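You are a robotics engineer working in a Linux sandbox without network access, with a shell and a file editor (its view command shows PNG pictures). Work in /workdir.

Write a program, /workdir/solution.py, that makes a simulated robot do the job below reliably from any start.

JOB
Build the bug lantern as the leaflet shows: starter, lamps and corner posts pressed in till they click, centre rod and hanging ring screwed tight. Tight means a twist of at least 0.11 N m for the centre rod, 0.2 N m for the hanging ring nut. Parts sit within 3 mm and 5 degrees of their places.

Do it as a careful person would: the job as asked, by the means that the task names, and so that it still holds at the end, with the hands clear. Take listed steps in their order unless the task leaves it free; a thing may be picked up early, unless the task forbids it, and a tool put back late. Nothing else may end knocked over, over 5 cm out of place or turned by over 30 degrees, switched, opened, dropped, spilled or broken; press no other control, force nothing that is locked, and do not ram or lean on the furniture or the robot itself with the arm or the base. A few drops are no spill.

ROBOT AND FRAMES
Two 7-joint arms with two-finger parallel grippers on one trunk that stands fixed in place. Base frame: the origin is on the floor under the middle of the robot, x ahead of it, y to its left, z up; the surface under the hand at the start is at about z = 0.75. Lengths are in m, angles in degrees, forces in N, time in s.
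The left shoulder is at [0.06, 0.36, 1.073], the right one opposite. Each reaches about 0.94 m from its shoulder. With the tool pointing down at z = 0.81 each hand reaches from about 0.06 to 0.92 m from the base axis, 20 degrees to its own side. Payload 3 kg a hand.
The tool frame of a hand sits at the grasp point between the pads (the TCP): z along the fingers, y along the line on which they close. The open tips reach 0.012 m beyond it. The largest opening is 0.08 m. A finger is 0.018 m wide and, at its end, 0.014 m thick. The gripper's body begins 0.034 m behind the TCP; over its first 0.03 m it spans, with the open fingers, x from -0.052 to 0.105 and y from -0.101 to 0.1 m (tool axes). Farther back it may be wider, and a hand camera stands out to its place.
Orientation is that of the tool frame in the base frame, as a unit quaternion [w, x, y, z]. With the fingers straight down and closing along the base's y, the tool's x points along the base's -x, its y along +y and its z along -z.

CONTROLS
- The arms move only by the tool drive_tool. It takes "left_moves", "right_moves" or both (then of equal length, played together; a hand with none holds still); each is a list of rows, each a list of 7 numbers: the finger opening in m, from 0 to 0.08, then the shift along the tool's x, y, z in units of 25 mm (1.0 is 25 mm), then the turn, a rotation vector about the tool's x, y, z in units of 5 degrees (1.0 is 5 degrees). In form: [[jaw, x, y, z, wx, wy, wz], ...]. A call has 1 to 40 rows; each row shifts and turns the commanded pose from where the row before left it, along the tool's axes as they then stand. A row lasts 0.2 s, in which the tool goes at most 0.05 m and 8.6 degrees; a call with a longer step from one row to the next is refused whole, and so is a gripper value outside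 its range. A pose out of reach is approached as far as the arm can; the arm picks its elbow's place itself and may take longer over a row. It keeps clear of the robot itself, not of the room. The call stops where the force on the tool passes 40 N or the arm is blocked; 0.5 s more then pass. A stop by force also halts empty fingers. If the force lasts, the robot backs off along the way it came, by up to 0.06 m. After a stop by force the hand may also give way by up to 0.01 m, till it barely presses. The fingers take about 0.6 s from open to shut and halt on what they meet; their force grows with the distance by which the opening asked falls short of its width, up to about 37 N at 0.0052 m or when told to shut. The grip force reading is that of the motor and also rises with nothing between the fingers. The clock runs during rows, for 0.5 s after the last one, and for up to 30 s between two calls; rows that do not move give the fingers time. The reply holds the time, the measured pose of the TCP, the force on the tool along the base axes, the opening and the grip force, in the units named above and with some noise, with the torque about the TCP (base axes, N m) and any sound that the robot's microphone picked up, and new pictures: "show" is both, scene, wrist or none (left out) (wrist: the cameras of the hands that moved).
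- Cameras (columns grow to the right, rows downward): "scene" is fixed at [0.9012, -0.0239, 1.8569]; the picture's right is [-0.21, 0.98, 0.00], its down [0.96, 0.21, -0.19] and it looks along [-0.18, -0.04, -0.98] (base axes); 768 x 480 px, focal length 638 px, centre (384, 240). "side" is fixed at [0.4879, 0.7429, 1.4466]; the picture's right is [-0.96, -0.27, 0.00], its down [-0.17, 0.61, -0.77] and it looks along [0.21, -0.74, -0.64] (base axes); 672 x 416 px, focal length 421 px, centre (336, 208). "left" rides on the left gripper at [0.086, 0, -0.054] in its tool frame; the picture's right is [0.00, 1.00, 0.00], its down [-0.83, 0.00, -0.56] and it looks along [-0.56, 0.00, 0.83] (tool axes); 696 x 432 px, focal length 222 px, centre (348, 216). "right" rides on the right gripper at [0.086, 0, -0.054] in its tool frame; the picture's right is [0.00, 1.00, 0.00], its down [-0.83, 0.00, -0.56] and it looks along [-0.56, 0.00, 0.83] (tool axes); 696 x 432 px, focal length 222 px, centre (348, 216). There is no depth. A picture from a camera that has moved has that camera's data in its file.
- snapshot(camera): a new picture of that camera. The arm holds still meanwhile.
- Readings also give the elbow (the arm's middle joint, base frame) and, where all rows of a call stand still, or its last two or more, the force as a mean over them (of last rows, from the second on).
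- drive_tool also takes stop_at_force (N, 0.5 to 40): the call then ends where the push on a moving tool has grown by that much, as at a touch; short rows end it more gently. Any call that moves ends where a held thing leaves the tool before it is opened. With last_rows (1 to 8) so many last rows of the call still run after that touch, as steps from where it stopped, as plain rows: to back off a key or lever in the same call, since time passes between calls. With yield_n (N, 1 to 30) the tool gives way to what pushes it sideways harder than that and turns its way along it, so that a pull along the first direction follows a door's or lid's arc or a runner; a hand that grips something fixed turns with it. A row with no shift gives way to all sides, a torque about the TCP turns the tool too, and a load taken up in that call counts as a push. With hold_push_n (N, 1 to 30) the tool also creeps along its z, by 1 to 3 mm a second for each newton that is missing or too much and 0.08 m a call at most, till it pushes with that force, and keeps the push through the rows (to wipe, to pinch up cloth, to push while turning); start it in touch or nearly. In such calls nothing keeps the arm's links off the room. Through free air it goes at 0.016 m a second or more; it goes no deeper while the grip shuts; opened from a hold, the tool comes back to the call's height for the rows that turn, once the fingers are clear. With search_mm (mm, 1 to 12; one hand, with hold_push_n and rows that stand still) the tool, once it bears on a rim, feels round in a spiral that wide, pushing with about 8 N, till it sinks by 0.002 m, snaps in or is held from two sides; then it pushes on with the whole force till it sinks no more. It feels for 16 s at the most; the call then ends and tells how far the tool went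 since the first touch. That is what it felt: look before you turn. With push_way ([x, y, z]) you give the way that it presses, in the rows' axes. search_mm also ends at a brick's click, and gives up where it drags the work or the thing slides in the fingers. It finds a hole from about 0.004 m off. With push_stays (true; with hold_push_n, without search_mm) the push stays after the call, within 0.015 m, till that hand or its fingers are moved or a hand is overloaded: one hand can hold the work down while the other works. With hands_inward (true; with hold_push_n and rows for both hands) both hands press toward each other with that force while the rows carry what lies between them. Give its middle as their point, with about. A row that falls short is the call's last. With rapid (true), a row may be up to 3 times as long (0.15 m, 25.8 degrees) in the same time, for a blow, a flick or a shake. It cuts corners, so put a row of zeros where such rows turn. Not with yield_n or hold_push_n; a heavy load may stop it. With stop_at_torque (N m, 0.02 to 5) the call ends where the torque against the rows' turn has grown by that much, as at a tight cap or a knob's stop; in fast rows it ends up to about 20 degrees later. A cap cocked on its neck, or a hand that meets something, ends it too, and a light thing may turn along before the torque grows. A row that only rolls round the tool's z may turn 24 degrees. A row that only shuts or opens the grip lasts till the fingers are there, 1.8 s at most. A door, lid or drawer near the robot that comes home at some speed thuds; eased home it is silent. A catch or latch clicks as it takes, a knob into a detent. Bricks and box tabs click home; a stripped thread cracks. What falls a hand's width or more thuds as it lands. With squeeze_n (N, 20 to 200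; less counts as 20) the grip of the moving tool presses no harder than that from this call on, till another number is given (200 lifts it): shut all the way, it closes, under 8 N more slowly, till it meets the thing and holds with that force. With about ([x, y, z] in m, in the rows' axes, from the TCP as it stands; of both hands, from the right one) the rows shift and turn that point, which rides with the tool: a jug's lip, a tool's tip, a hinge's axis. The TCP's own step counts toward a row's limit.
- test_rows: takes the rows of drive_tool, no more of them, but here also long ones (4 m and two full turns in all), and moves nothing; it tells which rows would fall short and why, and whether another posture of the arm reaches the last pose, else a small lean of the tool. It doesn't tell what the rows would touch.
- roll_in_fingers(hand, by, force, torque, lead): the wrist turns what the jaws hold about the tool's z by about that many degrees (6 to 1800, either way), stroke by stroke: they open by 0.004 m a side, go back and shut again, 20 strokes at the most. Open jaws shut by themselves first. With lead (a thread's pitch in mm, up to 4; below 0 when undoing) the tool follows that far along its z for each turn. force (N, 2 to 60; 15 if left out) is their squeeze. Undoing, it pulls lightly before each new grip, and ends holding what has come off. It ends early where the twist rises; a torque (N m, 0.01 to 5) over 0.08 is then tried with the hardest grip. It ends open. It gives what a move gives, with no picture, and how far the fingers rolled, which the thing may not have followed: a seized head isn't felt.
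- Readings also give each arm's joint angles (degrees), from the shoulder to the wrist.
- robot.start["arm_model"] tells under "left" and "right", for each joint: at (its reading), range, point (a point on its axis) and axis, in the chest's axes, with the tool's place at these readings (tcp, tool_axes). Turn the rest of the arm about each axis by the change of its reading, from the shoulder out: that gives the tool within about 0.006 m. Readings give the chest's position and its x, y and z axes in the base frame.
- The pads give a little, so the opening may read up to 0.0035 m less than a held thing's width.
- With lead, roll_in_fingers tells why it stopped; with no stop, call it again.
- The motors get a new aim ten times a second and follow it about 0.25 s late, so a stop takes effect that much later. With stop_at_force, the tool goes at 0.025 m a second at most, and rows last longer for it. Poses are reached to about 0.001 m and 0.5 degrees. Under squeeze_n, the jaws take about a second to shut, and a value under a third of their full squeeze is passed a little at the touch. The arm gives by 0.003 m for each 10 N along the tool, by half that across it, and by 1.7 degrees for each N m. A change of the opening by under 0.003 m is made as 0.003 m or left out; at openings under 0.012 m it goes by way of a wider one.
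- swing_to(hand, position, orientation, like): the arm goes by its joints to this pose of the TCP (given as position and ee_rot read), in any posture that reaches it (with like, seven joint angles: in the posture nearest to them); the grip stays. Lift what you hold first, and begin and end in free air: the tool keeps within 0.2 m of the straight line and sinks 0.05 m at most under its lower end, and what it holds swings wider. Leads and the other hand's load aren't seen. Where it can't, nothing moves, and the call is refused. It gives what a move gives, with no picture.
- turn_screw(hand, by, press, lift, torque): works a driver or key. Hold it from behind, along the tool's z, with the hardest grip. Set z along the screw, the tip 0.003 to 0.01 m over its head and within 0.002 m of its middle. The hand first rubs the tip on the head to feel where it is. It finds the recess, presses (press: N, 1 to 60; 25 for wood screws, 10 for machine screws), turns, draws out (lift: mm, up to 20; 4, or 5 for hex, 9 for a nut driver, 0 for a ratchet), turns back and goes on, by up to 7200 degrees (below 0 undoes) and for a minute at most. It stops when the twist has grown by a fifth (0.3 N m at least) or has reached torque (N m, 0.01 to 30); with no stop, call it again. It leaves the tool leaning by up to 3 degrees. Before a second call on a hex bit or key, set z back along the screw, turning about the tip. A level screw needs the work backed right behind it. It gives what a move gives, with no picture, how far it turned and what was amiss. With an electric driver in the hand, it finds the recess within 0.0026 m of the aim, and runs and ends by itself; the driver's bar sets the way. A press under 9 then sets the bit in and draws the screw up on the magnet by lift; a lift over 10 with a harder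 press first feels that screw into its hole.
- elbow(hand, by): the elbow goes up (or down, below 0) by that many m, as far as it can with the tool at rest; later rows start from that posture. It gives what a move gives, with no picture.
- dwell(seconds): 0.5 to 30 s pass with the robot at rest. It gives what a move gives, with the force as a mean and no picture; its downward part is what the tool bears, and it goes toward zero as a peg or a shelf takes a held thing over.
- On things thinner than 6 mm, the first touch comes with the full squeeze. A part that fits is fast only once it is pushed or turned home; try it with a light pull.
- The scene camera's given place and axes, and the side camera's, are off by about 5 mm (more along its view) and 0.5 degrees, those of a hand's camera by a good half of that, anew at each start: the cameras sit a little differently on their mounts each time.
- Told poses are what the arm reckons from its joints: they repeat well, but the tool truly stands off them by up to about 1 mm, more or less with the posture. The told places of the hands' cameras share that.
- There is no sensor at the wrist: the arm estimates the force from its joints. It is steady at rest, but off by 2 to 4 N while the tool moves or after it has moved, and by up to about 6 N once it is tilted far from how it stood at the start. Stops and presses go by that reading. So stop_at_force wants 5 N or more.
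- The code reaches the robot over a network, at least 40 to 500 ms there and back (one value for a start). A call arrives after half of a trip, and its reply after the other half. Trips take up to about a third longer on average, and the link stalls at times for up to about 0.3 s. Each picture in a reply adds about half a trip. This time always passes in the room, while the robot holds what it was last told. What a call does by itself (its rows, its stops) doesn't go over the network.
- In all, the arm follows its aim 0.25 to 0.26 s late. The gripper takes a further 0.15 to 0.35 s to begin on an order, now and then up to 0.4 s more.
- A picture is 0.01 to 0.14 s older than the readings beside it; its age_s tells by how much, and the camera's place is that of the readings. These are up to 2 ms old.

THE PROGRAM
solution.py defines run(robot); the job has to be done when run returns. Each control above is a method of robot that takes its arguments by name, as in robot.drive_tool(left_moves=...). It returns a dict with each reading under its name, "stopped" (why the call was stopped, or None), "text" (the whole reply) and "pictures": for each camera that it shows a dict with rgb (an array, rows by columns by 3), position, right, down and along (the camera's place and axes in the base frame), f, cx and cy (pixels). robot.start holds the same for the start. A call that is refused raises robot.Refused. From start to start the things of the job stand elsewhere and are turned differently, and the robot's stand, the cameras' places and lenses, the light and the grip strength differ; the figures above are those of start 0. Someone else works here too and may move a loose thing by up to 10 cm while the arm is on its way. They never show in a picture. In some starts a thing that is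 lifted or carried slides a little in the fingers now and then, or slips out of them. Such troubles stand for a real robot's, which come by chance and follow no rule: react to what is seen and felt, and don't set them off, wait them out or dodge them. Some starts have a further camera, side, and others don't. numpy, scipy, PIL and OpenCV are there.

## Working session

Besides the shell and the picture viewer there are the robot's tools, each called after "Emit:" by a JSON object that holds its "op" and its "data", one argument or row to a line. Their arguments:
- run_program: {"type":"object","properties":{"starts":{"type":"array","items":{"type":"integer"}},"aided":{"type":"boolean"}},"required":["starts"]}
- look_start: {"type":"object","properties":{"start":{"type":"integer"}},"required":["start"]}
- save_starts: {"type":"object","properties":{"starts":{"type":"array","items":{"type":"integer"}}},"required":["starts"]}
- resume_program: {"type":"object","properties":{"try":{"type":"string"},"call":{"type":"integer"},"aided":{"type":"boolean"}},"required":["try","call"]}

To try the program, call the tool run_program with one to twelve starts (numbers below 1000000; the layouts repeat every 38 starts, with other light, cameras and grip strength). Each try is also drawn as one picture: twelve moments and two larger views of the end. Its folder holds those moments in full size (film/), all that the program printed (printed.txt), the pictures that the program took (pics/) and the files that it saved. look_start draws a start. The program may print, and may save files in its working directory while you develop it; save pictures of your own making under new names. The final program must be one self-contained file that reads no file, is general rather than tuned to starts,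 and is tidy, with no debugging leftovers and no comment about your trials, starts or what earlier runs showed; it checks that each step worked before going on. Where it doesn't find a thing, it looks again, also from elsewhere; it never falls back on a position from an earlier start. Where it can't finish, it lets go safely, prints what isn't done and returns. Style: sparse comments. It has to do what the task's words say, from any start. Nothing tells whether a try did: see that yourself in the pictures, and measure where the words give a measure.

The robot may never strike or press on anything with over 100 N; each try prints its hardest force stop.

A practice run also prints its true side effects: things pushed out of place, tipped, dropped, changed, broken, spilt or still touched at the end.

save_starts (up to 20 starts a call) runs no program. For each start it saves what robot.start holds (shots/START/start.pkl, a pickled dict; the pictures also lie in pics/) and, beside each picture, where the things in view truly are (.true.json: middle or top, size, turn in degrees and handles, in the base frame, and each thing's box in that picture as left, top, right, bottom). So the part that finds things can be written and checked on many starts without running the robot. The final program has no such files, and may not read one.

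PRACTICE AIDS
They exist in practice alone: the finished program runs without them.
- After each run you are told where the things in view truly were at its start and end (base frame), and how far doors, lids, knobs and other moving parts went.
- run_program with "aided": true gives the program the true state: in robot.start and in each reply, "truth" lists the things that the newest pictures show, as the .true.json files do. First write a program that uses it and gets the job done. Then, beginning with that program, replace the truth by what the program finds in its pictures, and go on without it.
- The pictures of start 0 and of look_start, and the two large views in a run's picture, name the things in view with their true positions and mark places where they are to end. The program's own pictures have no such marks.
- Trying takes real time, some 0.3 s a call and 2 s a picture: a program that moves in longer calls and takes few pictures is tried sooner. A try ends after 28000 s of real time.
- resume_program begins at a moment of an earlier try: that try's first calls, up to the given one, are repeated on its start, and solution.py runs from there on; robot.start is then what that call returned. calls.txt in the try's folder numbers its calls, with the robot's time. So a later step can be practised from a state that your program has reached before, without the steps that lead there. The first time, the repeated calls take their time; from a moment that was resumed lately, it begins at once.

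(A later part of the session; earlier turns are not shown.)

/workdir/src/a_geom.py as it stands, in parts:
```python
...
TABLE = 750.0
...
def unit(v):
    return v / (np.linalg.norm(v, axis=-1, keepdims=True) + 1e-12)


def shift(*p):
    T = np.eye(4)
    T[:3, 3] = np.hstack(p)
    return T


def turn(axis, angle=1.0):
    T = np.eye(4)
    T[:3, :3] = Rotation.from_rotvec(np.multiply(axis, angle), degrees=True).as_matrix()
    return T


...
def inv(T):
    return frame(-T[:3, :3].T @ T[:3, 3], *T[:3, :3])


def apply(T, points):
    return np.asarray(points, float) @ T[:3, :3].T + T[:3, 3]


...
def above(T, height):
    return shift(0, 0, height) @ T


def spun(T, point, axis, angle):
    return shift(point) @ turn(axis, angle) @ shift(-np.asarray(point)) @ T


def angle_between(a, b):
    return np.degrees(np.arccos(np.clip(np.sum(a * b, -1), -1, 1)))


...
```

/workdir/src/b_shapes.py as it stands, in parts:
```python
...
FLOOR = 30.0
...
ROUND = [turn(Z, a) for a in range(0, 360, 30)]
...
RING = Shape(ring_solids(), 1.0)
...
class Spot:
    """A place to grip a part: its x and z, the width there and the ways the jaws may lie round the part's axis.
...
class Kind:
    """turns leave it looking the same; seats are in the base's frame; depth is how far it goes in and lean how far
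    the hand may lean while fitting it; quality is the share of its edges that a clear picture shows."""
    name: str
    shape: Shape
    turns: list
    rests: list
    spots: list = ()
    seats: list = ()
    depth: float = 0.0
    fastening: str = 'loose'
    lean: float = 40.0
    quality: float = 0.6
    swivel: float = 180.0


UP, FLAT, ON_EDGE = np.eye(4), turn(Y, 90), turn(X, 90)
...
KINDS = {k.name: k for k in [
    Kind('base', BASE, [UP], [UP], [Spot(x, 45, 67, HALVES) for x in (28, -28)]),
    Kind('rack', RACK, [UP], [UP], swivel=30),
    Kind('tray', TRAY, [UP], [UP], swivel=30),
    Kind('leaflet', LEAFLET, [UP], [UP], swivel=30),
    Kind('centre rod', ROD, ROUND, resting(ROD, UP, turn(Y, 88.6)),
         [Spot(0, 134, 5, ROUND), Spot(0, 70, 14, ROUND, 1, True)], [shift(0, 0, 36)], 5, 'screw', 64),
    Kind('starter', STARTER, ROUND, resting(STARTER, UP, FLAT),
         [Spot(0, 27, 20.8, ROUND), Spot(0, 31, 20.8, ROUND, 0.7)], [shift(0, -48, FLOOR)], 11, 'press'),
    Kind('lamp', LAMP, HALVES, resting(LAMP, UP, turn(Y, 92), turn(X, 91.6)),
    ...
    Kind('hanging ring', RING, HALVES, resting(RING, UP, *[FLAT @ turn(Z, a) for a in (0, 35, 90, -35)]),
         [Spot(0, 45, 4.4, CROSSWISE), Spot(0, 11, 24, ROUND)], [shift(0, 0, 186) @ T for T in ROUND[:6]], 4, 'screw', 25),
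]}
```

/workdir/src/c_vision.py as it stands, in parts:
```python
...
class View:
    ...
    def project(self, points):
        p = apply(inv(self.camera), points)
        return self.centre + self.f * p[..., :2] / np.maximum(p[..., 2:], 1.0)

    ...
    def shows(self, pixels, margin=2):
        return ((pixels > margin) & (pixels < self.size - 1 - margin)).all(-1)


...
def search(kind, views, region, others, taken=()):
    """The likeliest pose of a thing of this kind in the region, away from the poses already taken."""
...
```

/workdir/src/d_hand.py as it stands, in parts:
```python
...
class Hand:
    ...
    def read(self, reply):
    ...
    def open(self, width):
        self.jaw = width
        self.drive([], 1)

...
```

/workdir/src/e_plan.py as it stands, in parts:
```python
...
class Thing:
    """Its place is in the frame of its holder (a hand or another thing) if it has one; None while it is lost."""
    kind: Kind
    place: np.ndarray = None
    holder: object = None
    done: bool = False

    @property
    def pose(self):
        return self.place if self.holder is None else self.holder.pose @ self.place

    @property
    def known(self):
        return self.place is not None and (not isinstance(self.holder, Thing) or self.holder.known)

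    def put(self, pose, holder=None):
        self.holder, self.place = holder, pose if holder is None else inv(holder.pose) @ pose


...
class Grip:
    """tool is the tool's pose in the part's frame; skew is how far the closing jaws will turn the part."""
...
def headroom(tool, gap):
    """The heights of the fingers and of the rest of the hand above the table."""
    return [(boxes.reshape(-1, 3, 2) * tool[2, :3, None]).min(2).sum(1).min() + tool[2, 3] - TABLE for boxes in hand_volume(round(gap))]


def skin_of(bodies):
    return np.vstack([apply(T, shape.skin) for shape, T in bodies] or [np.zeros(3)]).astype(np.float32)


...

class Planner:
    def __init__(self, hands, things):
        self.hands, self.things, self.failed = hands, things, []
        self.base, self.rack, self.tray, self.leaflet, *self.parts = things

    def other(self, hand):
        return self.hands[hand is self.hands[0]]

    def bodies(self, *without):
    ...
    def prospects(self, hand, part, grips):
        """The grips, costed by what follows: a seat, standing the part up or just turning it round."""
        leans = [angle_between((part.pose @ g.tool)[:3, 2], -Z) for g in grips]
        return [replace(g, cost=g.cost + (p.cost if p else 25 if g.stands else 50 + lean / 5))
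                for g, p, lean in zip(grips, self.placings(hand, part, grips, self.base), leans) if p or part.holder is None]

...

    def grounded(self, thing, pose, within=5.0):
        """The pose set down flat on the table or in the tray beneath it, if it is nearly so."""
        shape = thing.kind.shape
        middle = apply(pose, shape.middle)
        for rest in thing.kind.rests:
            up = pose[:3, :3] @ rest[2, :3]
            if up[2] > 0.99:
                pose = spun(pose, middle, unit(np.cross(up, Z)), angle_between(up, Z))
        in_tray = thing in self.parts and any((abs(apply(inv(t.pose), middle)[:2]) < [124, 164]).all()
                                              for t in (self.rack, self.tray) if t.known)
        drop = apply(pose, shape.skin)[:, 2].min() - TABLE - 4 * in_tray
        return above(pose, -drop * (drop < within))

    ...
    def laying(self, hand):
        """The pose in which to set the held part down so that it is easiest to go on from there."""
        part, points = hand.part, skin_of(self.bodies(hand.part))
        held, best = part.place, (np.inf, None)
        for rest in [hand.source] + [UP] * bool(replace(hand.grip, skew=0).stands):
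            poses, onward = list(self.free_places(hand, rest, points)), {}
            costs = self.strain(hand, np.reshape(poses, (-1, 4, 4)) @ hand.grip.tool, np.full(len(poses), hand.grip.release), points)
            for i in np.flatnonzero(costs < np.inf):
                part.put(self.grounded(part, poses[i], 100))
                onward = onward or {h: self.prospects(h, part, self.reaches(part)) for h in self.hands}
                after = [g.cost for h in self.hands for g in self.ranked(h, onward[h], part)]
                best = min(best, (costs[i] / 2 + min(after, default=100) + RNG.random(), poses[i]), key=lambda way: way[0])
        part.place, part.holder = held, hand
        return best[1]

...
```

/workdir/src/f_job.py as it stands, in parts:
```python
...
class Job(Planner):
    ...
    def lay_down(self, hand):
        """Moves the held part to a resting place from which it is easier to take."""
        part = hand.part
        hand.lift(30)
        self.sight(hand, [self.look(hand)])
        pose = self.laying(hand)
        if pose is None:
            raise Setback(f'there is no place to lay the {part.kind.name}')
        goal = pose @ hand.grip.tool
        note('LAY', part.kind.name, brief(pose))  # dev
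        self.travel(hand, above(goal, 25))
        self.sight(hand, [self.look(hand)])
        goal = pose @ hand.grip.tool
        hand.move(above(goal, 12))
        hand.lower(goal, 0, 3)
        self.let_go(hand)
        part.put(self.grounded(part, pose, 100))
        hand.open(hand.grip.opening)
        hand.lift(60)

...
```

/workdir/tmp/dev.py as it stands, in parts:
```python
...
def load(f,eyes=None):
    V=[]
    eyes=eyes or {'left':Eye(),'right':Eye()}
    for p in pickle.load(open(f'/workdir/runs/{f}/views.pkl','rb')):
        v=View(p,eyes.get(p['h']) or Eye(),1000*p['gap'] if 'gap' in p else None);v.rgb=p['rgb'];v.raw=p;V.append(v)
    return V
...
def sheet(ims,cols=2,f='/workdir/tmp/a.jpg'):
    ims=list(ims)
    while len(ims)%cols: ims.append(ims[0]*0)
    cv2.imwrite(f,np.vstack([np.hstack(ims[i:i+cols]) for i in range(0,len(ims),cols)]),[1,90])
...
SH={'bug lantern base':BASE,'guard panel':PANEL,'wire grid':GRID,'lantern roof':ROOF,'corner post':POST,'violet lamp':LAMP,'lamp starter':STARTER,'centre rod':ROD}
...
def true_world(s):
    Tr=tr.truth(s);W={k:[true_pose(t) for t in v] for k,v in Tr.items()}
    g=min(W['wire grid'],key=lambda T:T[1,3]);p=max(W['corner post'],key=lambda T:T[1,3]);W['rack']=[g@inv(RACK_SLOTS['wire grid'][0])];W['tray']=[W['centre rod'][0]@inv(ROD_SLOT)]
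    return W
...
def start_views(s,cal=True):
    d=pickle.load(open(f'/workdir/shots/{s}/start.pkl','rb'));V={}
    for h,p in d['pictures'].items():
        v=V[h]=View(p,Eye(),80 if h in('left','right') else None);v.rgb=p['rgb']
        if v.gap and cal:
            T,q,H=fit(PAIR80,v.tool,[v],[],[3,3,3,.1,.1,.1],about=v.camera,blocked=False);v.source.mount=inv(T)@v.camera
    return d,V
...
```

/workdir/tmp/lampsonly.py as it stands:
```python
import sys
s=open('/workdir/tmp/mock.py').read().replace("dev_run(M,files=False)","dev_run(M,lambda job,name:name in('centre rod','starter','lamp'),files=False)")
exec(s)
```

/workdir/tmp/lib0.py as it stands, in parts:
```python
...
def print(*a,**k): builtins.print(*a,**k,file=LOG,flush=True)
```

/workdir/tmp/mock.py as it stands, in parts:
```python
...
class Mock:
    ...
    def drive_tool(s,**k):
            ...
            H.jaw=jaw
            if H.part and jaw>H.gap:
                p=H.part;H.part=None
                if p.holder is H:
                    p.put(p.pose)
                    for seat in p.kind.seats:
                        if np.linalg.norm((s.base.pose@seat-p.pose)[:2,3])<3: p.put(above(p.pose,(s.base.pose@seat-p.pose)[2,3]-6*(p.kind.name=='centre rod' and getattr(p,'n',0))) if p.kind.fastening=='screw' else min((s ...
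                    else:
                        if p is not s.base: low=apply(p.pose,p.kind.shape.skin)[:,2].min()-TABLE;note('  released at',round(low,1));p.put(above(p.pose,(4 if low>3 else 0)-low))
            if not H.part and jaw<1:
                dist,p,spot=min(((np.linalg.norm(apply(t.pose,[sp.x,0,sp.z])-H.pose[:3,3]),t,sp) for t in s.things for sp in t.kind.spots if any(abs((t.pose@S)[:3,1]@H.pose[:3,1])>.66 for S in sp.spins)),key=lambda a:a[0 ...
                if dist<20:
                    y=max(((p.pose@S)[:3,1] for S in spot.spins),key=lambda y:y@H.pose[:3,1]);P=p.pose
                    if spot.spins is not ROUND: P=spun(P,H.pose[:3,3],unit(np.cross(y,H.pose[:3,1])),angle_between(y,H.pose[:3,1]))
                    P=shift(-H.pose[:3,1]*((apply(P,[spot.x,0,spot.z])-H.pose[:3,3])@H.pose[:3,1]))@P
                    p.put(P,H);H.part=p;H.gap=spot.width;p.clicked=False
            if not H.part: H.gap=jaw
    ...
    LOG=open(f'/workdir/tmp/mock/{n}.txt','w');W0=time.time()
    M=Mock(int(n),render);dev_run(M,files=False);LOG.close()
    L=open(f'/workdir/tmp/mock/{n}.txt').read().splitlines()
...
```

```bash
cd /workdir; grep -v '     #' tmp/mock/0.txt | grep -n 'PICK\|LAY\|PLACE\|bad\|SETB\|GAVE\|DONE' | sed -E 's/ +/ /g' | cut -c1-190 | awk 'NR<9 || (NR>22 && NR<30) || NR>68' | head -50
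```

```text
41: 1 26 3 PICK base left spot(-28,45,w67) at [-28. 0. 45.] along [ 0. 0. -100.] x [-100. 0. 0.] skew 0 cost 1.5 lean 0 [ 26. 60. -0. 65. 0. 55. -54.]
60: 6 114 8 PICK centre rod right spot(0,134,w5) at [ 0. 0. 134.] along [ -0. 0. -100.] x [-87. -50. 0.] skew 0 cost 4.6 lean 0 [ 3. 47. 0. 75. -0. 58. -27.]
64: 7 125 8 PLACE centre rod right [ 0. 0. 36.] early 0 cost 3.6 lean 0 room 12.0 [ 31. 35. 0. 91. 0. 54. -59.]
77: 7 145 9 DONE centre rod
78: 7 145 9 PICK centre rod right spot(0,134,w5) at [ 0. 0. 134.] along [ -0. -0. -100.] x [ 50. -87. 0.] skew 0 cost 1.2 lean 0 [ 31. 35. 0. 91. 0. 54. -89.]
92: 10 277 12 PICK centre rod right spot(0,102,w18.4) at [ 0. 0. 102.] along [ 61. -35. -71.] x [ 61. -35. 71.] skew 0 cost 8.5 lean 45 [15. 61. 11. 54. 25. 94. 49.]
96: 11 289 12 bad grip 0 0.0
103: 11 301 12 SETBACK: the jaws missed the centre rod
200: 28 950 29 bad grip 0 0.0
207: 28 964 29 SETBACK: the jaws missed the centre rod
208: 28 964 29 GAVE UP the jaws missed the centre rod
209: 30 972 31 PICK starter right spot(0,31,w20.8) at [ 0. 0. 31.] along [-26. 0. -97.] x [-97. 0. 26.] skew 0 cost 8.1 lean 15 [ -4. 35. -0. 111. -1. 48. -3.]
212: 30 982 31 PLACE starter right [ 0. -48. 30.] early 0 cost 5.9 lean 15 room 3.1 [ 44. 38. -9. 107. -16. 30. -100.]
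225: 31 1006 32 DONE starter
226: 32 1006 33 PICK lamp right spot(0,91,w27) at [ 0. 0. 91.] along [ -0. -0. -100.] x [100. 0. 0.] skew 0 cost 4.2 lean 0 [ -5. 52. 0. 73. -0. 55. -100.]
456: 124 1401 125 PICK roof right spot(0,36,w27.6) at [ 0. 0. 36.] along [ -0. 0. -100.] x [ -0. -100. 0.] skew 0 cost 5.1 lean 0 [ 13. 40. 0. 105. 0. 35. -77.]
459: 125 1417 125 PLACE roof right [ 0. 0. 144.] early 0 cost 3.6 lean 0 room 12.0 [ 31. 34. 0. 91. 0. 55. -59.]
471: 125 1433 126 DONE roof
472: 126 1433 126 PICK hanging ring right spot(0,11,w24) at [-1.1 0. 11. ] along [100. -0. -0.] x [ -0. 0. -100.] skew 0 cost 52.4 lean 0 [ 4. 50. 0. 89. -0. 40. 5.]
478: 138 1447 139 LAY hanging ring [ 646.5 -279.6 766.1] z[100 -2 0] yaw -1.0
483: 139 1457 139 PICK hanging ring right spot(0,11,w24) at [-1.1 0. 11. ] along [100. -0. -0.] x [ -0. 0. -100.] skew 0 cost 52.3 lean 0 [ 8. 38. 0. 114. -0. 29. 9.]
489: 151 1467 152 LAY hanging ring [ 645.9 -288.1 766.1] z[52 86 0] yaw -121.7
494: 152 1478 152 PICK hanging ring right spot(0,11,w24) at [-1.1 0. 11. ] along [100. 0. -0.] x [ 0. -0. -100.] skew 0 cost 52.3 lean 0 [ 8. 37. 0. 115. 0. 28. -51.]
500: 163 1489 163 LAY hanging ring [ 687.7 -198.8 766.1] z[78 63 0] yaw -173.8
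505: 164 1499 164 PICK hanging ring right spot(0,11,w24) at [-1.1 0. 11. ] along [100. -0. -0.] x [ 0. -0. -100.] skew 0 cost 52.3 lean 0 [ 15. 45. 0. 100. -0. 35. -24.]
511: 176 1509 176 LAY hanging ring [ 687.7 -318.8 766.1] z[78 63 0] yaw -174.3
516: 177 1519 177 PICK hanging ring right spot(0,11,w24) at [-1.1 0. 11. ] along [100. -0. -0.] x [ 0. -0. -100.] skew 0 cost 52.3 lean 0 [ 4. 42. 0. 105. 0. 33. -35.]
522: 188 1530 189 LAY hanging ring [ 713.5 -255.1 766.1] z[19 98 0] yaw -137.1
527: 189 1540 189 PICK hanging ring right spot(0,11,w24) at [-1.1 0. 11. ] along [100. -0. -0.] x [ 0. -0. -100.] skew 0 cost 52.3 lean 0 [ 10. 46. 0. 98. 0. 36. -69.]
533: 200 1550 200 LAY hanging ring [ 693.4 -300.6 766.1] z[-48 87 0] yaw -105.9
538: 200 1560 201 PICK hanging ring right spot(0,11,w24) at [-1.1 0. 11. ] along [100. -0. -0.] x [ 0. -0. -100.] skew 0 cost 52.3 lean 0 [ 6. 41. 0. 107. 0. 32. -113.]
544: 212 1570 212 LAY hanging ring [ 735.7 -247.4 766.1] z[-75 66 0] yaw -97.0
549: 212 1580 213 PICK hanging ring right spot(0,11,w24) at [-1.1 0. 11. ] along [100. -0. -0.] x [ 0. -0. -100.] skew 0 cost 52.3 lean 0 [ 10. 47. 0. 94. 0. 38. -129.]
555: 223 1590 224 LAY hanging ring [ 733.7 -291.2 766.1] z[-16 99 0] yaw -148.9
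560: 224 1600 224 PICK hanging ring right spot(0,11,w24) at [-1.1 0. 11. ] along [100. -0. -0.] x [ 0. -0. -100.] skew 0 cost 52.3 lean 0 [ 7. 47. 0. 95. 0. 38. -92.]
566: 236 1611 237 LAY hanging ring [ 729.4 -300.6 766.1] z[-48 87 0] yaw -133.4
571: 237 1620 237 PICK hanging ring right spot(0,11,w24) at [-1.1 0. 11. ] along [100. -0. -0.] x [ 0. -0. -100.] skew 0 cost 52.3 lean 0 [ 6. 46. 0. 97. 0. 37. -113.]
577: 249 1631 249 LAY hanging ring [ 735.7 -211.4 766.1] z[-75 66 0] yaw -119.1
582: 249 1641 250 PICK hanging ring right spot(0,11,w24) at [-1.1 0. 11. ] along [100. -0. -0.] x [ 0. -0. -100.] skew 0 cost 52.3 lean 0 [ 13. 49. 0. 92. 0. 39. -126.]
588: 261 1651 261 LAY hanging ring [ 680.2 -200.4 766.1] z[-95 -33 0] yaw -65.0
593: 262 1662 262 PICK hanging ring right spot(0,11,w24) at [-1.1 0. 11. ] along [100. -0. -0.] x [ 0. -0. -100.] skew 0 cost 52.3 lean 0 [ 14. 41. 0. 107. -0. 32. -185.]
599: 273 1673 274 LAY hanging ring [ 718.5 -219.6 766.1] z[100 -2 0] yaw 88.8
604: 274 1689 274 GAVE UP a step does not come to an end
```

```bash
cd /workdir; cat > tmp/ed.py <<'EOF'
s=F=None
def edit(f):
    global s,F
    if F: open(F,'w').write(s)
    F=f
    if f: s=open(f).read()
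def sub(a,b):
    global s
    assert s.count(a)==1,(a,s.count(a))
    s=s.replace(a,b)
def between(a,b,t):
    global s
    i=s.index(a);j=s.index(b,i)
    s=s[:i]+t+s[j:]
EOF
python3 - <<'EOF'
exec(open('/workdir/tmp/ed.py').read())
edit('src/b_shapes.py')
sub('''    """turns leave it looking the same; seats are in the base's frame; depth is how far it goes in and lean how far
    the hand may lean while fitting it; quality is the share of its edges that a clear picture shows."""''',
'''    """turns leave it looking the same; seats are in the base's frame; depth is how far it goes in and lean how far
    the hand may lean while fitting it; from a tilt of `rights` it drops back on its foot; quality is the share of
    its edges that a clear picture shows; swivel is how far it may be turned on the table."""''')
sub("    lean: float = 40.0\n","    lean: float = 40.0\n    rights: float = 0.0\n")
sub("[shift(0, -48, FLOOR)], 11, 'press')","[shift(0, -48, FLOOR)], 11, 'press', 40, 16)")
sub("4, 'screw', 25)","4, 'screw', 25, 23)")
sub("Spot(0, 70, 14, ROUND, 1, True)], [shift(0, 0, 36)]","Spot(0, 102, 18.4, ROUND, 2), Spot(0, 70, 14, ROUND, 1, True)],\n         [shift(0, 0, 36)]")
edit('src/e_plan.py')
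between('''    @property
    def stands''','''    @property
    def release''','')
sub('''class Planner:''','''def standing(kind, grip):
    """How the part has to be tilted for the hand to stand it up with this grip; None if that cannot be done."""
    for tilt in (0, kind.rights):
        pose = turn(unit(np.cross(Z, grip.tool[:3, 2])), tilt)
        tool = above(pose, TABLE - apply(pose, kind.shape.skin)[:, 2].min()) @ grip.tool
        fingers, body = headroom(tool, grip.release)
        if tool[2, 2] < -0.55 and fingers > 2 and body > 8:
            return pose
    return None


class Planner:''')
sub("25 if g.stands else 50 + lean / 5","50 + lean / 5 if standing(part.kind, g) is None else 25")
between('    def grounded(','        in_tray =','''    def grounded(self, thing, pose, within=5.0, tilt=8.0):
        """The pose set down flat on the table or in the tray beneath it, if it is nearly so."""
        shape = thing.kind.shape
        middle = apply(pose, shape.middle)
        up = max((pose[:3, :3] @ rest[2, :3] for rest in thing.kind.rests), key=lambda up: up[2])
        if angle_between(up, Z) < tilt:
            pose = spun(pose, middle, unit(np.cross(up, Z)), angle_between(up, Z))
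''')
sub('''        for rest in [hand.source] + [UP] * bool(replace(hand.grip, skew=0).stands):
''','''        for rest in (hand.source, standing(part.kind, hand.grip)):
            if rest is None:
                continue
''')
sub("part.put(self.grounded(part, poses[i], 100))","part.put(self.grounded(part, poses[i], 100, 30))")
edit('src/f_job.py')
sub("part.put(self.grounded(part, pose, 100))","part.put(self.grounded(part, pose, 100, 30))")
edit('tmp/mock.py')
sub("if p is not s.base: low=","if p is not s.base: p.put(Planner.grounded(type('P',(),{'parts':[]}),p,p.pose,0,30));low=")
edit(None)
EOF
cat tmp/lampsonly.py; python3 - <<'EOF'
exec(open('/workdir/tmp/dev.py').read())
k=KINDS['hanging ring']
for off in (0,4,8):
    g=Grip(shift(-off,0,11)@turn(Y,-45)@turn(X,180),k.spots[1],0);print(g.tool[:3,2],g.tool[:3,0],standing(k,g))
    g=Grip(shift(-off,0,11)@turn(Y,-45)@turn(X,180)@turn(Z,180),k.spots[1],0);T=standing(k,g);print(g.tool[:3,2],g.tool[:3,0],None if T is None else (T@g.tool)[:3,2])
EOF
```

```text
import sys
s=open('/workdir/tmp/mock.py').read().replace("dev_run(M,files=False)","dev_run(M,lambda job,name:name in('centre rod','starter','lamp'),files=False)")
exec(s)Traceback (most recent call last):
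  File "<stdin>", line 1, in <module>
  File "<string>", line 31, in <module>
ModuleNotFoundError: No module named 'truth'
```

```bash
cd /workdir; sed -i "s/M=Mock(int(n),render);dev_run(M,files=False)/ONLY=os.environ.get('ONLY');M=Mock(int(n),render);dev_run(M,ONLY and (lambda job,name:name.split()[-1] in ONLY),files=False)/" tmp/mock.py; export OMP_NUM_THREADS=1; (time timeout 570 python3 tmp/mock.py 0 1 2 3) 2>&1 | tail -20 & (timeout 570 python3 tmp/mock.py 6 4 5) 2>&1 | tail -20; wait
```

```text
4 lays 2 skews []    71   807  149 FINISHED ['lamp', 'hanging ring']
        41   433  120 SETBACK: there is no way to take the lamp
        42   436  121 SETBACK: there is no way to take the lamp
        43   438  122 SETBACK: there is no way to take the lamp
        44   440  123 SETBACK: there is no way to take the lamp
        46   442  124 SETBACK: there is no way to take the lamp
        46   442  124 GAVE UP there is no way to take the lamp
        70   788  148 SETBACK: there is no way to take the hanging ring
        70   791  149 SETBACK: there is no way to take the hanging ring
        70   793  149 SETBACK: there is no way to take the hanging ring
        71   795  149 SETBACK: there is no way to take the hanging ring
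        71   797  149 SETBACK: there is no way to take the hanging ring
        71   797  149 GAVE UP there is no way to take the hanging ring
5 lays 1 skews ['-18']    56   775  205 FINISHED ['hanging ring']
        55   756  204 SETBACK: there is no way to take the hanging ring
        55   759  204 SETBACK: there is no way to take the hanging ring
        56   761  204 SETBACK: there is no way to take the hanging ring
        56   763  204 SETBACK: there is no way to take the hanging ring
        56   765  205 SETBACK: there is no way to take the hanging ring
        56   765  205 GAVE UP there is no way to take the hanging ring
0 lays 4 skews []    90   981   91 FINISHED []
1 lays 6 skews ['-40']   126  1077  216 FINISHED []
        45   465  135 SETBACK: the left hand has no free way
2 lays 7 skews ['-40']   129  1081  345 FINISHED []
3 lays 2 skews []    85   804  429 FINISHED ['hanging ring']
        83   785  428 SETBACK: there is no way to take the hanging ring
        84   787  428 SETBACK: there is no way to take the hanging ring
        84   789  429 SETBACK: there is no way to take the hanging ring
        84   791  429 SETBACK: there is no way to take the hanging ring
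        84   793  429 SETBACK: there is no way to take the hanging ring
        84   793  429 GAVE UP there is no way to take the hanging ring

real	7m11.434s
user	7m8.543s
sys	0m0.901s
```

```bash
cd /workdir; for n in 3 4 5 6; do grep 'seek hanging' tmp/mock/$n.txt | head -1; grep 'seek tray' tmp/mock/$n.txt | head -1; done | sed -E 's/ +/ /g' | cut -c1-100; for d in runs/010*; do echo $d $(grep 'seek hanging' $d/log.txt | head -1 | sed -E 's/ +/ /g' | cut -d' ' -f8-) '| tray' $(grep 'seek tray' $d/log.txt | head -1 | sed -E 's/ +/ /g' | cut -d' ' -f8-10); done; for n in 1 2 4; do echo; grep 'PICK lamp\|LAY\|seek lamp\|PICK hang' tmp/mock/$n.txt | sed -E 's/ +/ /g' | cut -c1-170; done
```

```text
 1 26 346 seek hanging ring 1.00 [ 713.6 -332.9 766.1] z[-53 -85 0] yaw -122.2 ERR [0. 0. 0.] tilt 9
 1 26 346 seek tray 1.00 [ 710. -230. 750.] z[ 0 0 100] yaw 0.0 ERR [0. 0. 0.] tilt 0.0/0.0 yaw 0.0/
 1 26 79 seek hanging ring 1.00 [ 905. -348.2 762.1] z[16 99 0] yaw 80.6 ERR [0. 0. 0.] tilt 90.0/90
 1 26 79 seek tray 1.00 [ 760. -280. 750.] z[ 0 0 100] yaw 0.0 ERR [0. 0. 0.] tilt 0.0/0.0 yaw 0.0/0
 1 27 150 seek hanging ring 1.00 [ 694.6 -279.5 766.1] z[-74 67 0] yaw 138.0 ERR [0. 0. 0.] tilt 90.
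 1 27 150 seek tray 1.00 [ 710. -130. 750.] z[ 0 0 100] yaw 0.0 ERR [0. 0. 0.] tilt 0.0/0.0 yaw 0.0/
 1 26 2 seek hanging ring 1.00 [ 656.5 -274.5 766.1] z[-100 2 0] yaw 179.0 ERR [0. 0. 0.] tilt 90.0/
 1 26 2 seek tray 1.00 [ 710. -180. 750.] z[ 0 0 100] yaw 0.0 ERR [0. 0. 0.] tilt 0.0/0.0 yaw 0.0/0.
runs/010_start304 | tray
runs/010_start305 1.13 [ 806. -106.6 766.3] z[ 29 -96 -5] yaw 145.0 | tray [ 739. -240.6
runs/010_start307 | tray
runs/010_start308 | tray
runs/010_start309 1.10 [ 621.3 -195.9 765.5] z[-9 99 -4] yaw -111.8 | tray [ 772.6 -160.3
runs/010_start311 | tray
runs/010_start317 | tray
runs/010_start318 | tray
runs/010_start326 0.32 [570.2 589.2 769.4] z[ 13 -99 -2] yaw 7.4 | tray [ 791.3 -352.4
runs/010_start332 1.26 [ 788.2 -348.4 764.7] z[99 11 0] yaw -96.5 | tray [ 758.3 -289.4
runs/010_start333 | tray
runs/010_start340 | tray

 1 26 92 seek lamp 1.00 [ 896.4 -259.1 759.8] z[-12 99 -3] yaw -83.0 ERR [0. 0. 0.] tilt 92.0/92.0 yaw -83.0/-83.0
 1 26 92 seek lamp 1.00 [ 808.3 -382.4 759.8] z[-100 -9 -3] yaw 5.0 ERR [0. 0. 0.] tilt 92.0/92.0 yaw 5.0/5.0
 12 338 102 PICK lamp right spot(0,91,w27) at [-6.9 0. 90.8] along [100. -0. -0.] x [ 0. -0. 100.] skew 0 cost 51.6 lean 2 [ -3. 45. 0. 101. 0. 32. -8.]
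 19 355 110 LAY lamp [784.6 -41.7 763.8] z[ -9 -100 -3] yaw 85.0
 20 366 111 PICK lamp right spot(0,76,w27) at [-9.1 0. 75.7] along [ 71. 0. -71.] x [-71. 0. -71.] skew 0 cost 29.4 lean 47 [-6. 63. 26. 77. 39. 40. 69.]
 36 382 127 LAY lamp [ 636. -310. 754.] z[ 0 0 100] yaw 180.0
 38 403 128 PICK lamp right spot(0,91,w27) at [ 0. 0. 91.] along [ 0. 0. -100.] x [-100. 0. 0.] skew 0 cost 5.1 lean 0 [ 5. 25. 0. 121. 0. 34. -175.]
 40 429 130 PICK lamp right spot(0,61,w27) at [-8.7 0. 60.7] along [ 71. -44. 55.] x [-70. -47. 54.] skew -40 cost 67.9 lean 43 [-2. 75. 19. 54. 35. 32. 95.]
 44 448 134 LAY lamp [ 700.4 -312.7 763.8] z[-100 5 -3] yaw -3.0
 44 462 134 PICK lamp left spot(0,91,w27) at [-9.6 -0. 90.7] along [ 71. 0. -71.] x [-71. 0. -71.] skew 0 cost 44.1 lean 47 [ 64. 85. -25. 38. -27. 38. -97.]
 46 467 136 PICK lamp right spot(0,91,w27) at [-6.9 -0. 90.8] along [100. -0. -0.] x [ 0. 0. 100.] skew 0 cost 54.3 lean 2 [ 6. 32. -0. 126. -0. 20. 9.]
 51 479 141 LAY lamp [ 700.6 -242. 763.8] z[-54 -84 -3] yaw 57.0
 52 490 142 PICK lamp right spot(0,76,w27) at [-13.1 0. 75.5] along [ 71. 0. -71.] x [-71. -0. -71.] skew 0 cost 29.4 lean 47 [-39. 47. 42. 118. 73. 15. 40.]
 65 506 155 LAY lamp [ 636. -310. 754.] z[ 0 0 100] yaw 80.0
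 65 521 155 PICK lamp right spot(0,91,w27) at [ 0. 0. 91.] along [ 50. 0. -87.] x [-87. 0. -50.] skew 0 cost 8.8 lean 30 [ -17. 26. 17. 122. 41. 35. -116.]
 90 871 180 PICK hanging ring right spot(0,11,w24) at [-4.2 0. 11. ] along [ 71. -0. -71.] x [-71. 0. -71.] skew 0 cost 28.6 lean 45 [-19. 44. 24. 111. 49. 40. 47.]
 122 888 212 LAY hanging ring [ 667.4 -198. 758.7] z[20 34 92] yaw 60.0
 123 903 213 PICK hanging ring right spot(0,45,w4.4) at [ 0. 0. 45.] along [ -0. -0. -100.] x [ -0. -100. -0.] skew 0 cost 4.7 lean 0 [ 16. 38. 0. 107. 0. 35. -134.]
 124 934 213 PICK hanging ring right spot(0,45,w4.4) at [ 0. 0. 45.] along [ -0. 0. -100.] x [ -0. -100. 0.] skew 0 cost 1.0 lean 0 [ 38. 42. 0. 69. 0. 69. -112.]

 1 25 217 seek lamp 1.00 [ 866.9 -433. 759.8] z[67 74 -3] yaw -132.0 ERR [0. 0. 0.] tilt 92.0/92.0 yaw -132.0/-132.0
 1 25 217 seek lamp 1.00 [ 898.1 -241.3 759.8] z[34 94 -3] yaw -110.0 ERR [0. 0. 0.] tilt 92.0/92.0 yaw -110.0/-110.0
 13 341 229 PICK lamp right spot(0,12,w32) at [-5.5 0. 11.8] along [97. 0. 26.] x [ 26. 0. -97.] skew 0 cost 56.2 lean 13 [ -9. 76. 5. 43. 7. 54. -60.]
 19 356 235 LAY lamp [ 669.8 -275.1 763.8] z[ 31 -95 -3] yaw 108.0
 22 368 238 PICK lamp right spot(0,12,w32) at [-8.1 0. 11.7] along [100. -0. -0.] x [ -0. -0. -100.] skew 0 cost 52.8 lean 2 [ 5. 39. 1. 110. 2. 31. 76.]
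 27 379 243 LAY lamp [ 687.8 -272.6 763.8] z[ -3 -100 -3] yaw 88.0
 28 389 244 PICK lamp right spot(0,91,w27) at [-9.6 -0. 90.7] along [ 71. 0. -71.] x [-71. 0. -71.] skew 0 cost 30.6 lean 47 [-28. 49. 20. 100. 41. 52. 47.]
 44 401 260 LAY lamp [ 626. -289. 754.] z[ 0 0 100] yaw 120.0
 45 417 262 PICK lamp right spot(0,91,w27) at [ 0. 0. 91.] along [ 0. 0. -100.] x [-100. 0. 0.] skew 0 cost 4.3 lean 0 [ 7. 24. 0. 123. -0. 33. -113.]
 48 442 264 PICK lamp right spot(0,61,w27) at [-8.7 0. 60.7] along [ 71. -44. 55.] x [-70. -47. 54.] skew -40 cost 73.0 lean 43 [ -7. 87. 37. 46. -29. 15. -200.]
 50 459 266 LAY lamp [ 688.3 -341.2 763.8] z[64 77 -3] yaw -130.0
 52 480 268 PICK lamp right spot(0,61,w27) at [-9.8 -0. 60.7] along [100. 0. -0.] x [ -0. 0. -100.] skew 0 cost 53.0 lean 2 [ 7. 46. -1. 95. -1. 40. -43.]
 55 496 272 LAY lamp [ 622.3 -291.9 763.8] z[ 98 -17 -3] yaw 169.9
 56 507 272 PICK lamp right spot(0,61,w27) at [-12.6 -0. 60.6] along [ 71. 0. -71.] x [-71. -0. -71.] skew 0 cost 35.1 lean 47 [ 1. 78. 3. 36. 7. 112. 13.]
 67 519 283 LAY lamp [ 686. -361. 754.] z[ 0 0 100] yaw 40.0
 67 532 283 PICK lamp right spot(0,91,w27) at [ 0. 0. 91.] along [ 50. 0. -87.] x [-87. 0. -50.] skew 0 cost 8.9 lean 30 [-26. 31. 28. 122. 41. 10. -84.]
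 96 873 312 PICK hanging ring right spot(0,11,w24) at [-8.1 0. 11. ] along [ 87. -0. -50.] x [50. -0. 87.] skew 0 cost 28.7 lean 30 [-34. 43. 38. 127. 36. -7. -83.]
 123 887 339 LAY hanging ring [ 659.2 -229. 758.7] z[-39 0 92] yaw 180.0
 124 899 340 PICK hanging ring right spot(0,45,w4.4) at [ 0. 0. 45.] along [ 0. 0. -100.] x [ 0. 100. -0.] skew 0 cost 4.7 lean 0 [ 13. 34. 0. 114. -0. 32. -77.]
 125 931 341 PICK hanging ring left spot(0,45,w4.4) at [ 0. 0. 45.] along [ 0. -0. -100.] x [ 0. 100. 0.] skew 0 cost 3.5 lean 0 [ 50. 28. -25. 96. 14. 59. 110.]

 1 26 79 seek lamp 1.00 [ 848.3 -491.6 759.8] z[-100 9 -3] yaw -5.0 ERR [0. 0. 0.] tilt 92.0/92.0 yaw -5.0/-5.0
 1 26 79 seek lamp 1.00 [ 941.1 -367.7 759.8] z[ 21 -98 -3] yaw 102.0 ERR [0. 0. 0.] tilt 92.0/92.0 yaw 102.0/102.0
 11 345 89 PICK lamp right spot(0,42,w27) at [-5.2 0. 41.8] along [100. -0. -0.] x [ -0. -0. -100.] skew 0 cost 51.7 lean 2 [ -10. 61. 0. 69. 0. 48. -185.]
 20 360 99 LAY lamp [ 679.4 -323.7 763.8] z[ 9 -100 -3] yaw 95.0
 21 381 100 PICK lamp right spot(0,91,w27) at [-9.6 0. 90.7] along [ 71. 0. -71.] x [-71. 0. -71.] skew 0 cost 29.1 lean 47 [-29. 52. 16. 91. 34. 62. 45.]
 38 393 117 LAY lamp [ 696. -364. 754.] z[ 0 0 100] yaw 100.0
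 39 408 118 PICK lamp right spot(0,91,w27) at [ 0. 0. 91.] along [ 0. 0. -100.] x [-100. 0. 0.] skew 0 cost 4.3 lean 0 [ -0. 33. 0. 108. -0. 40. -100.]
```

```bash
cd /workdir; grep -l 'ring.*pkl' tmp/*.py; cat tmp/truth.py; python3 - <<'EOF'
import pickle,json,glob
print(str(pickle.load(open('/workdir/tmp/ring0.pkl','rb')))[:300])
from collections import Counter
c=Counter()
for f in glob.glob('/workdir/shots/*/pics/*.true.json')+glob.glob('/workdir/shots/*/*.true.json'):
    d=json.load(open(f)); d=d if isinstance(d,list) else d.get('things',d)
    for t in d: c[t['name']]+=1
print(c)
EOF
ls shots/4 shots/4/pics; cat tmp/t34.py
```

```text
tmp/t11.py
import json,glob,pickle
def truth(s):
    T={};seen=[]
    for f in sorted(glob.glob(f'/workdir/shots/{s}/pics/*.true.json')):
        for t in json.load(open(f))['things']:
            k=(t['name'],tuple(t['centre']))
            if k not in seen:
                seen.append(k);T.setdefault(t['name'],[]).append(t)
    return T
if __name__=='__main__':
  for s in range(40):
    T=truth(s)
    f=lambda t:'%.3f,%.3f,%.3f/%d/%d'%(*t['centre'],t['yaw'],t['tilt'])
    g=lambda t:'%.3f,%.3f/%d'%(*t['centre'][:2],t['yaw'])
    print(s,'B',g(T['bug lantern base'][0]),'G',g(min(T['wire grid'],key=lambda t:t['centre'][1])),'R',g(T['lantern roof'][0]),'S',f(T['lamp starter'][0]),'rod',g(T['centre rod'][0]),'L',*[f(t) for t in T['violet lamp']])
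[[-9.78127623e-01 -1.41423599e-01 -1.52531039e-01  6.71673702e+02]
 [-1.52704322e-01 -9.69130905e-03  9.88224402e-01 -3.87226404e+01]
 [-1.41236477e-01  9.89901735e-01 -1.21166576e-02  7.69503835e+02]
 [ 0.00000000e+00  0.00000000e+00  0.00000000e+00  1.00000000e+00]]
Counter({'guard panel': 736, 'corner post': 736, 'wire grid': 368, 'violet lamp': 368, 'bug lantern base': 184, 'lantern roof': 184, 'lamp starter': 184, 'centre rod': 184})
shots/4:
pics
start.pkl

shots/4/pics:
000_left.json
000_left.png
000_left.true.json
000_right.json
000_right.png
000_right.true.json
000_scene.json
000_scene.png
000_scene.true.json
000_side.json
000_side.png
000_side.true.json
exec(open('/workdir/tmp/rv.py').read())
import resource
np.set_printoptions(precision=1)
def alltruth(R,n=6):
    W={}
    for i in range(n):
        for t in R.rec[i]['truth'] or []:
            L=W.setdefault(t['name'],[])
            if all(np.linalg.norm(np.array(t['centre'])-u['centre'])>.005 for u in L): L.append(t)
    return W
def whole(name):
    sl=[(KINDS[n].shape,T) for n,S in (RACK_SLOTS if name=='rack' else {'centre rod':[ROD_SLOT]}).items() for T in S]
    return replace(KINDS[name],shape=joined([(KINDS[name].shape,UP)]+sl))
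K=dict(KINDS,rack=whole('rack'),tray=whole('tray'))
for s in sys.argv[1:]:
    R=Run(f'010_start{s}') ;R.rec=R.rec[:6];W=alltruth(R);V=[R.view(i) for i in range(6)];t0=time.process_time()
    for c in R.cams.values(): c.mount=MOUNT
    for c in R.cams.values(): calibrate([v for v in V if v.source is c][:1])
    TW={k:[true_pose(t) for t in v] for k,v in W.items()}
    true={n:[apply(T,KINDS[n].shape.middle) for T in TW.get(TRUE_NAMES.get(n,n),[])] for n in KINDS}
    g=min(TW['wire grid'],key=lambda T:T[1,3])[:3,3];true['rack']=[g-RACK_SLOTS['wire grid'][0][:3,3]];true['tray']=[TW['centre rod'][0][:3,3]-ROD_SLOT[:3,3]]
    B=[];out=[];found={}
    for n in ['base','roof','rack','tray','leaflet','lamp','lamp','starter','hanging ring']:
        reg=(620,860,-500,600) if n in('rack','tray') else (880,1150,-300,400) if n=='leaflet' else AREA
        T,c=search(K[n],V,reg,B,found.get('rack' if n=='tray' else n,[]))
        if T is None: out.append(f'{n} NONE');continue
        if n=='base':
            T,c=max((settle(K[n],T@S,V,B,1) for S in HALVES),key=lambda f:f[1])
            for cam in R.cams.values(): calibrate([v for v in V if v.source is cam],T)
        T,c2=track(K[n],T,V,B)
        found.setdefault(n,[]).append(T);B.append((K[n].shape,T))
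        p=T[:3,3] if n in('rack','tray') else apply(T,KINDS[n].shape.middle)
        e=min((p-q for q in true[n]),key=np.linalg.norm)[:2] if true[n] else np.r_[p[:2],yaw_of(T)].round()
        out.append(f'{n[:4]} {c:.2f}/{c2:.2f} {e}')
    print(s,' '.join(out).replace('  ',' '),'%.0fs'%(time.process_time()-t0),resource.getrusage(0).ru_maxrss//1024,flush=True)
```

```bash
cd /workdir/tmp; cat > t38.py <<'EOF'
exec(open('/workdir/tmp/dev.py').read())
np.set_printoptions(precision=0)
out={};ims=[]
for s in map(int,sys.argv[2:]):
    d,V=start_views(s);W=true_world(s)
    B=[(SH[k],T) for k,v in W.items() for T in v]
    vs=[V[k] for k in ('scene','right','left')]
    tr_=W['tray'][0];x,y=tr_[:2,3]
    k=KINDS['hanging ring']
    T,c=max((search(k,w,(x-220,x+280,y-260,y+260),B) for w in (vs[:1],vs[1:2])),key=lambda f:f[1])
    out[s]=T
    m=apply(T,RING.middle)
    print(s,'%.2f'%c,m,'local',apply(inv(tr_),m),'z',100*T[:3,2],'x',100*T[:3,0],'free %.0f'%cKDTree([p for p in skin_of(B) if p[2]>757]).query(apply(T,RING.skin))[0].min(),flush=True)
    v=V['scene'];c=v.project(tr_[:3,3]+[30,0,0]);im=v.rgb[:,:,::-1].copy();cv2.circle(im,tuple(v.project(m).astype(int).tolist()),20,(0,0,255),1)
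    im=cv2.getRectSubPix(im,(280,250),tuple(c.tolist()));cv2.putText(im,str(s),(4,16),0,.6,(255,255,255),2);ims.append(im)
pickle.dump((out,ims),open(f'/workdir/tmp/rings{sys.argv[1]}.pkl','wb'))
EOF
export OMP_NUM_THREADS=1; python3 t38.py A $(seq 0 18) > o1.txt 2>&1 & python3 t38.py B $(seq 19 37) > o2.txt 2>&1; wait; cat o1.txt o2.txt | sed -E 's/ +/ /g; s/\.([] ])/\1/g'; python3 - <<'EOF'
exec(open('/workdir/tmp/dev.py').read())
ims=sum((pickle.load(open(f'/workdir/tmp/rings{k}.pkl','rb'))[1] for k in 'AB'),[])
sheet(ims[:35],7)
EOF
```

```text
0 1.11 [ 852 -339 764] local [142 -59 14] z [-99 -10 3] x [ 3 -54 -84] free 1
1 1.11 [640 68 766] local [-60 246 16] z [ -6 -100 -4] x [-60 6 -80] free 1
2 1.09 [ 626 -293 776] local [-76 -52 26] z [ -2 5 100] x [ 64 -76 5] free 26
3 1.11 [ 748 -287 764] local [ 38 -57 14] z [-23 -97 4] x [ 52 -15 -84] free 12
4 1.00 [ 864 -206 775] local [104 74 25] z [ 4 -5 100] x [89 45 -2] free 8
5 0.90 [ 620 -174 766] local [-90 -44 16] z [ -7 100 1] x [ -2 1 -100] free 6
6 1.01 [ 748 -231 775] local [ 38 -51 25] z [ 3 8 100] x [37 92 -8] free 24
7 1.16 [ 634 -303 764] local [-76 -73 14] z [-47 88 2] x [ 47 27 -84] free 20
8 1.00 [ 589 -321 764] local [-115 -86 14] z [ -6 -100 1] x [ 0 -1 -100] free 1
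9 0.99 [ 709 -298 764] local [ -1 -68 14] z [84 53 7] x [ 32 -40 -86] free 18
10 1.04 [ 602 -346 764] local [-99 -71 14] z [ 10 100 0] x [-43 4 -90] free 14
11 0.79 [ 627 -307 775] local [-83 -77 25] z [ 7 14 99] x [-32 -94 15] free 23
12 1.15 [ 674 -233 775] local [-36 -53 25] z [ -9 0 100] x [-73 -68 -6] free 25
13 1.05 [ 645 -351 763] local [-113 -64 13] z [-22 97 4] x [ 55 16 -82] free 1
14 1.10 [ 631 -260 776] local [-79 -80 26] z [ -8 0 100] x [-87 48 -7] free 21
15 1.06 [ 690 -229 764] local [-12 -60 14] z [-77 64 3] x [ 37 48 -79] free 20
16 1.18 [ 730 -250 764] local [ 20 -70 14] z [-87 49 2] x [ -1 1 -100] free 3
17 1.12 [ 674 -231 775] local [-36 -51 25] z [ -5 -1 100] x [-91 42 -4] free 23
18 1.30 [ 610 -275 764] local [-95 -46 14] z [-13 99 3] x [ 57 10 -82] free 9
19 1.37 [ 641 -362 776] local [-60 -73 26] z [ 5 5 100] x [ 5 100 -6] free 37
20 1.07 [ 803 -151 775] local [104 36 25] z [-13 1 99] x [ -3 -100 0] free 6
21 1.25 [ 848 -308 763] local [138 -78 13] z [ 9 99 -10] x [ -2 -10 -100] free 1
22 1.16 [ 697 -337 764] local [-58 -52 14] z [13 99 8] x [ 56 -0 -83] free 13
23 1.07 [ 693 -407 764] local [-17 -77 14] z [23 97 2] x [ 2 1 -100] free 23
24 1.14 [ 700 -289 775] local [-10 -59 25] z [-9 13 99] x [-19 97 -14] free 27
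25 1.15 [ 597 -274 764] local [-106 -82 14] z [-34 -94 4] x [ 4 -6 -100] free 3
26 1.09 [ 595 -345 764] local [-109 -61 14] z [-100 -5 -0] x [ 3 -57 -82] free 2
27 1.21 [ 625 -358 764] local [-85 -78 14] z [16 99 4] x [ -1 4 -100] free 13
28 1.29 [ 810 -352 764] local [ 52 -60 14] z [98 16 7] x [ 8 -5 -100] free 12
29 1.15 [ 754 -225 776] local [ 3 -55 26] z [ 7 2 100] x [-56 -83 6] free 27
30 0.65 [685 62 765] local [ -1 241 15] z [ 31 -95 -1] x [-59 -19 -79] free 2
31 1.25 [ 820 -243 776] local [110 -13 26] z [-5 10 99] x [-69 -72 4] free 2
32 0.98 [ 844 -195 764] local [143 38 14] z [ 3 100 -8] x [-65 -4 -76] free 5
33 0.93 [ 856 -290 764] local [142 -73 14] z [97 25 -5] x [-17 50 -85] free 2
34 1.07 [ 627 -306 764] local [-83 -76 14] z [-58 81 -4] x [ 44 27 -85] free 15
35 0.98 [ 695 -292 776] local [-15 -62 26] z [ 3 -2 100] x [-98 19 4] free 32
36 1.11 [ 859 -238 764] local [149 42 14] z [-28 -96 1] x [ 1 -1 -100] free 7
37 0.99 [ 821 -206 764] local [111 24 14] z [85 52 0] x [-30 49 -82] free 3
```

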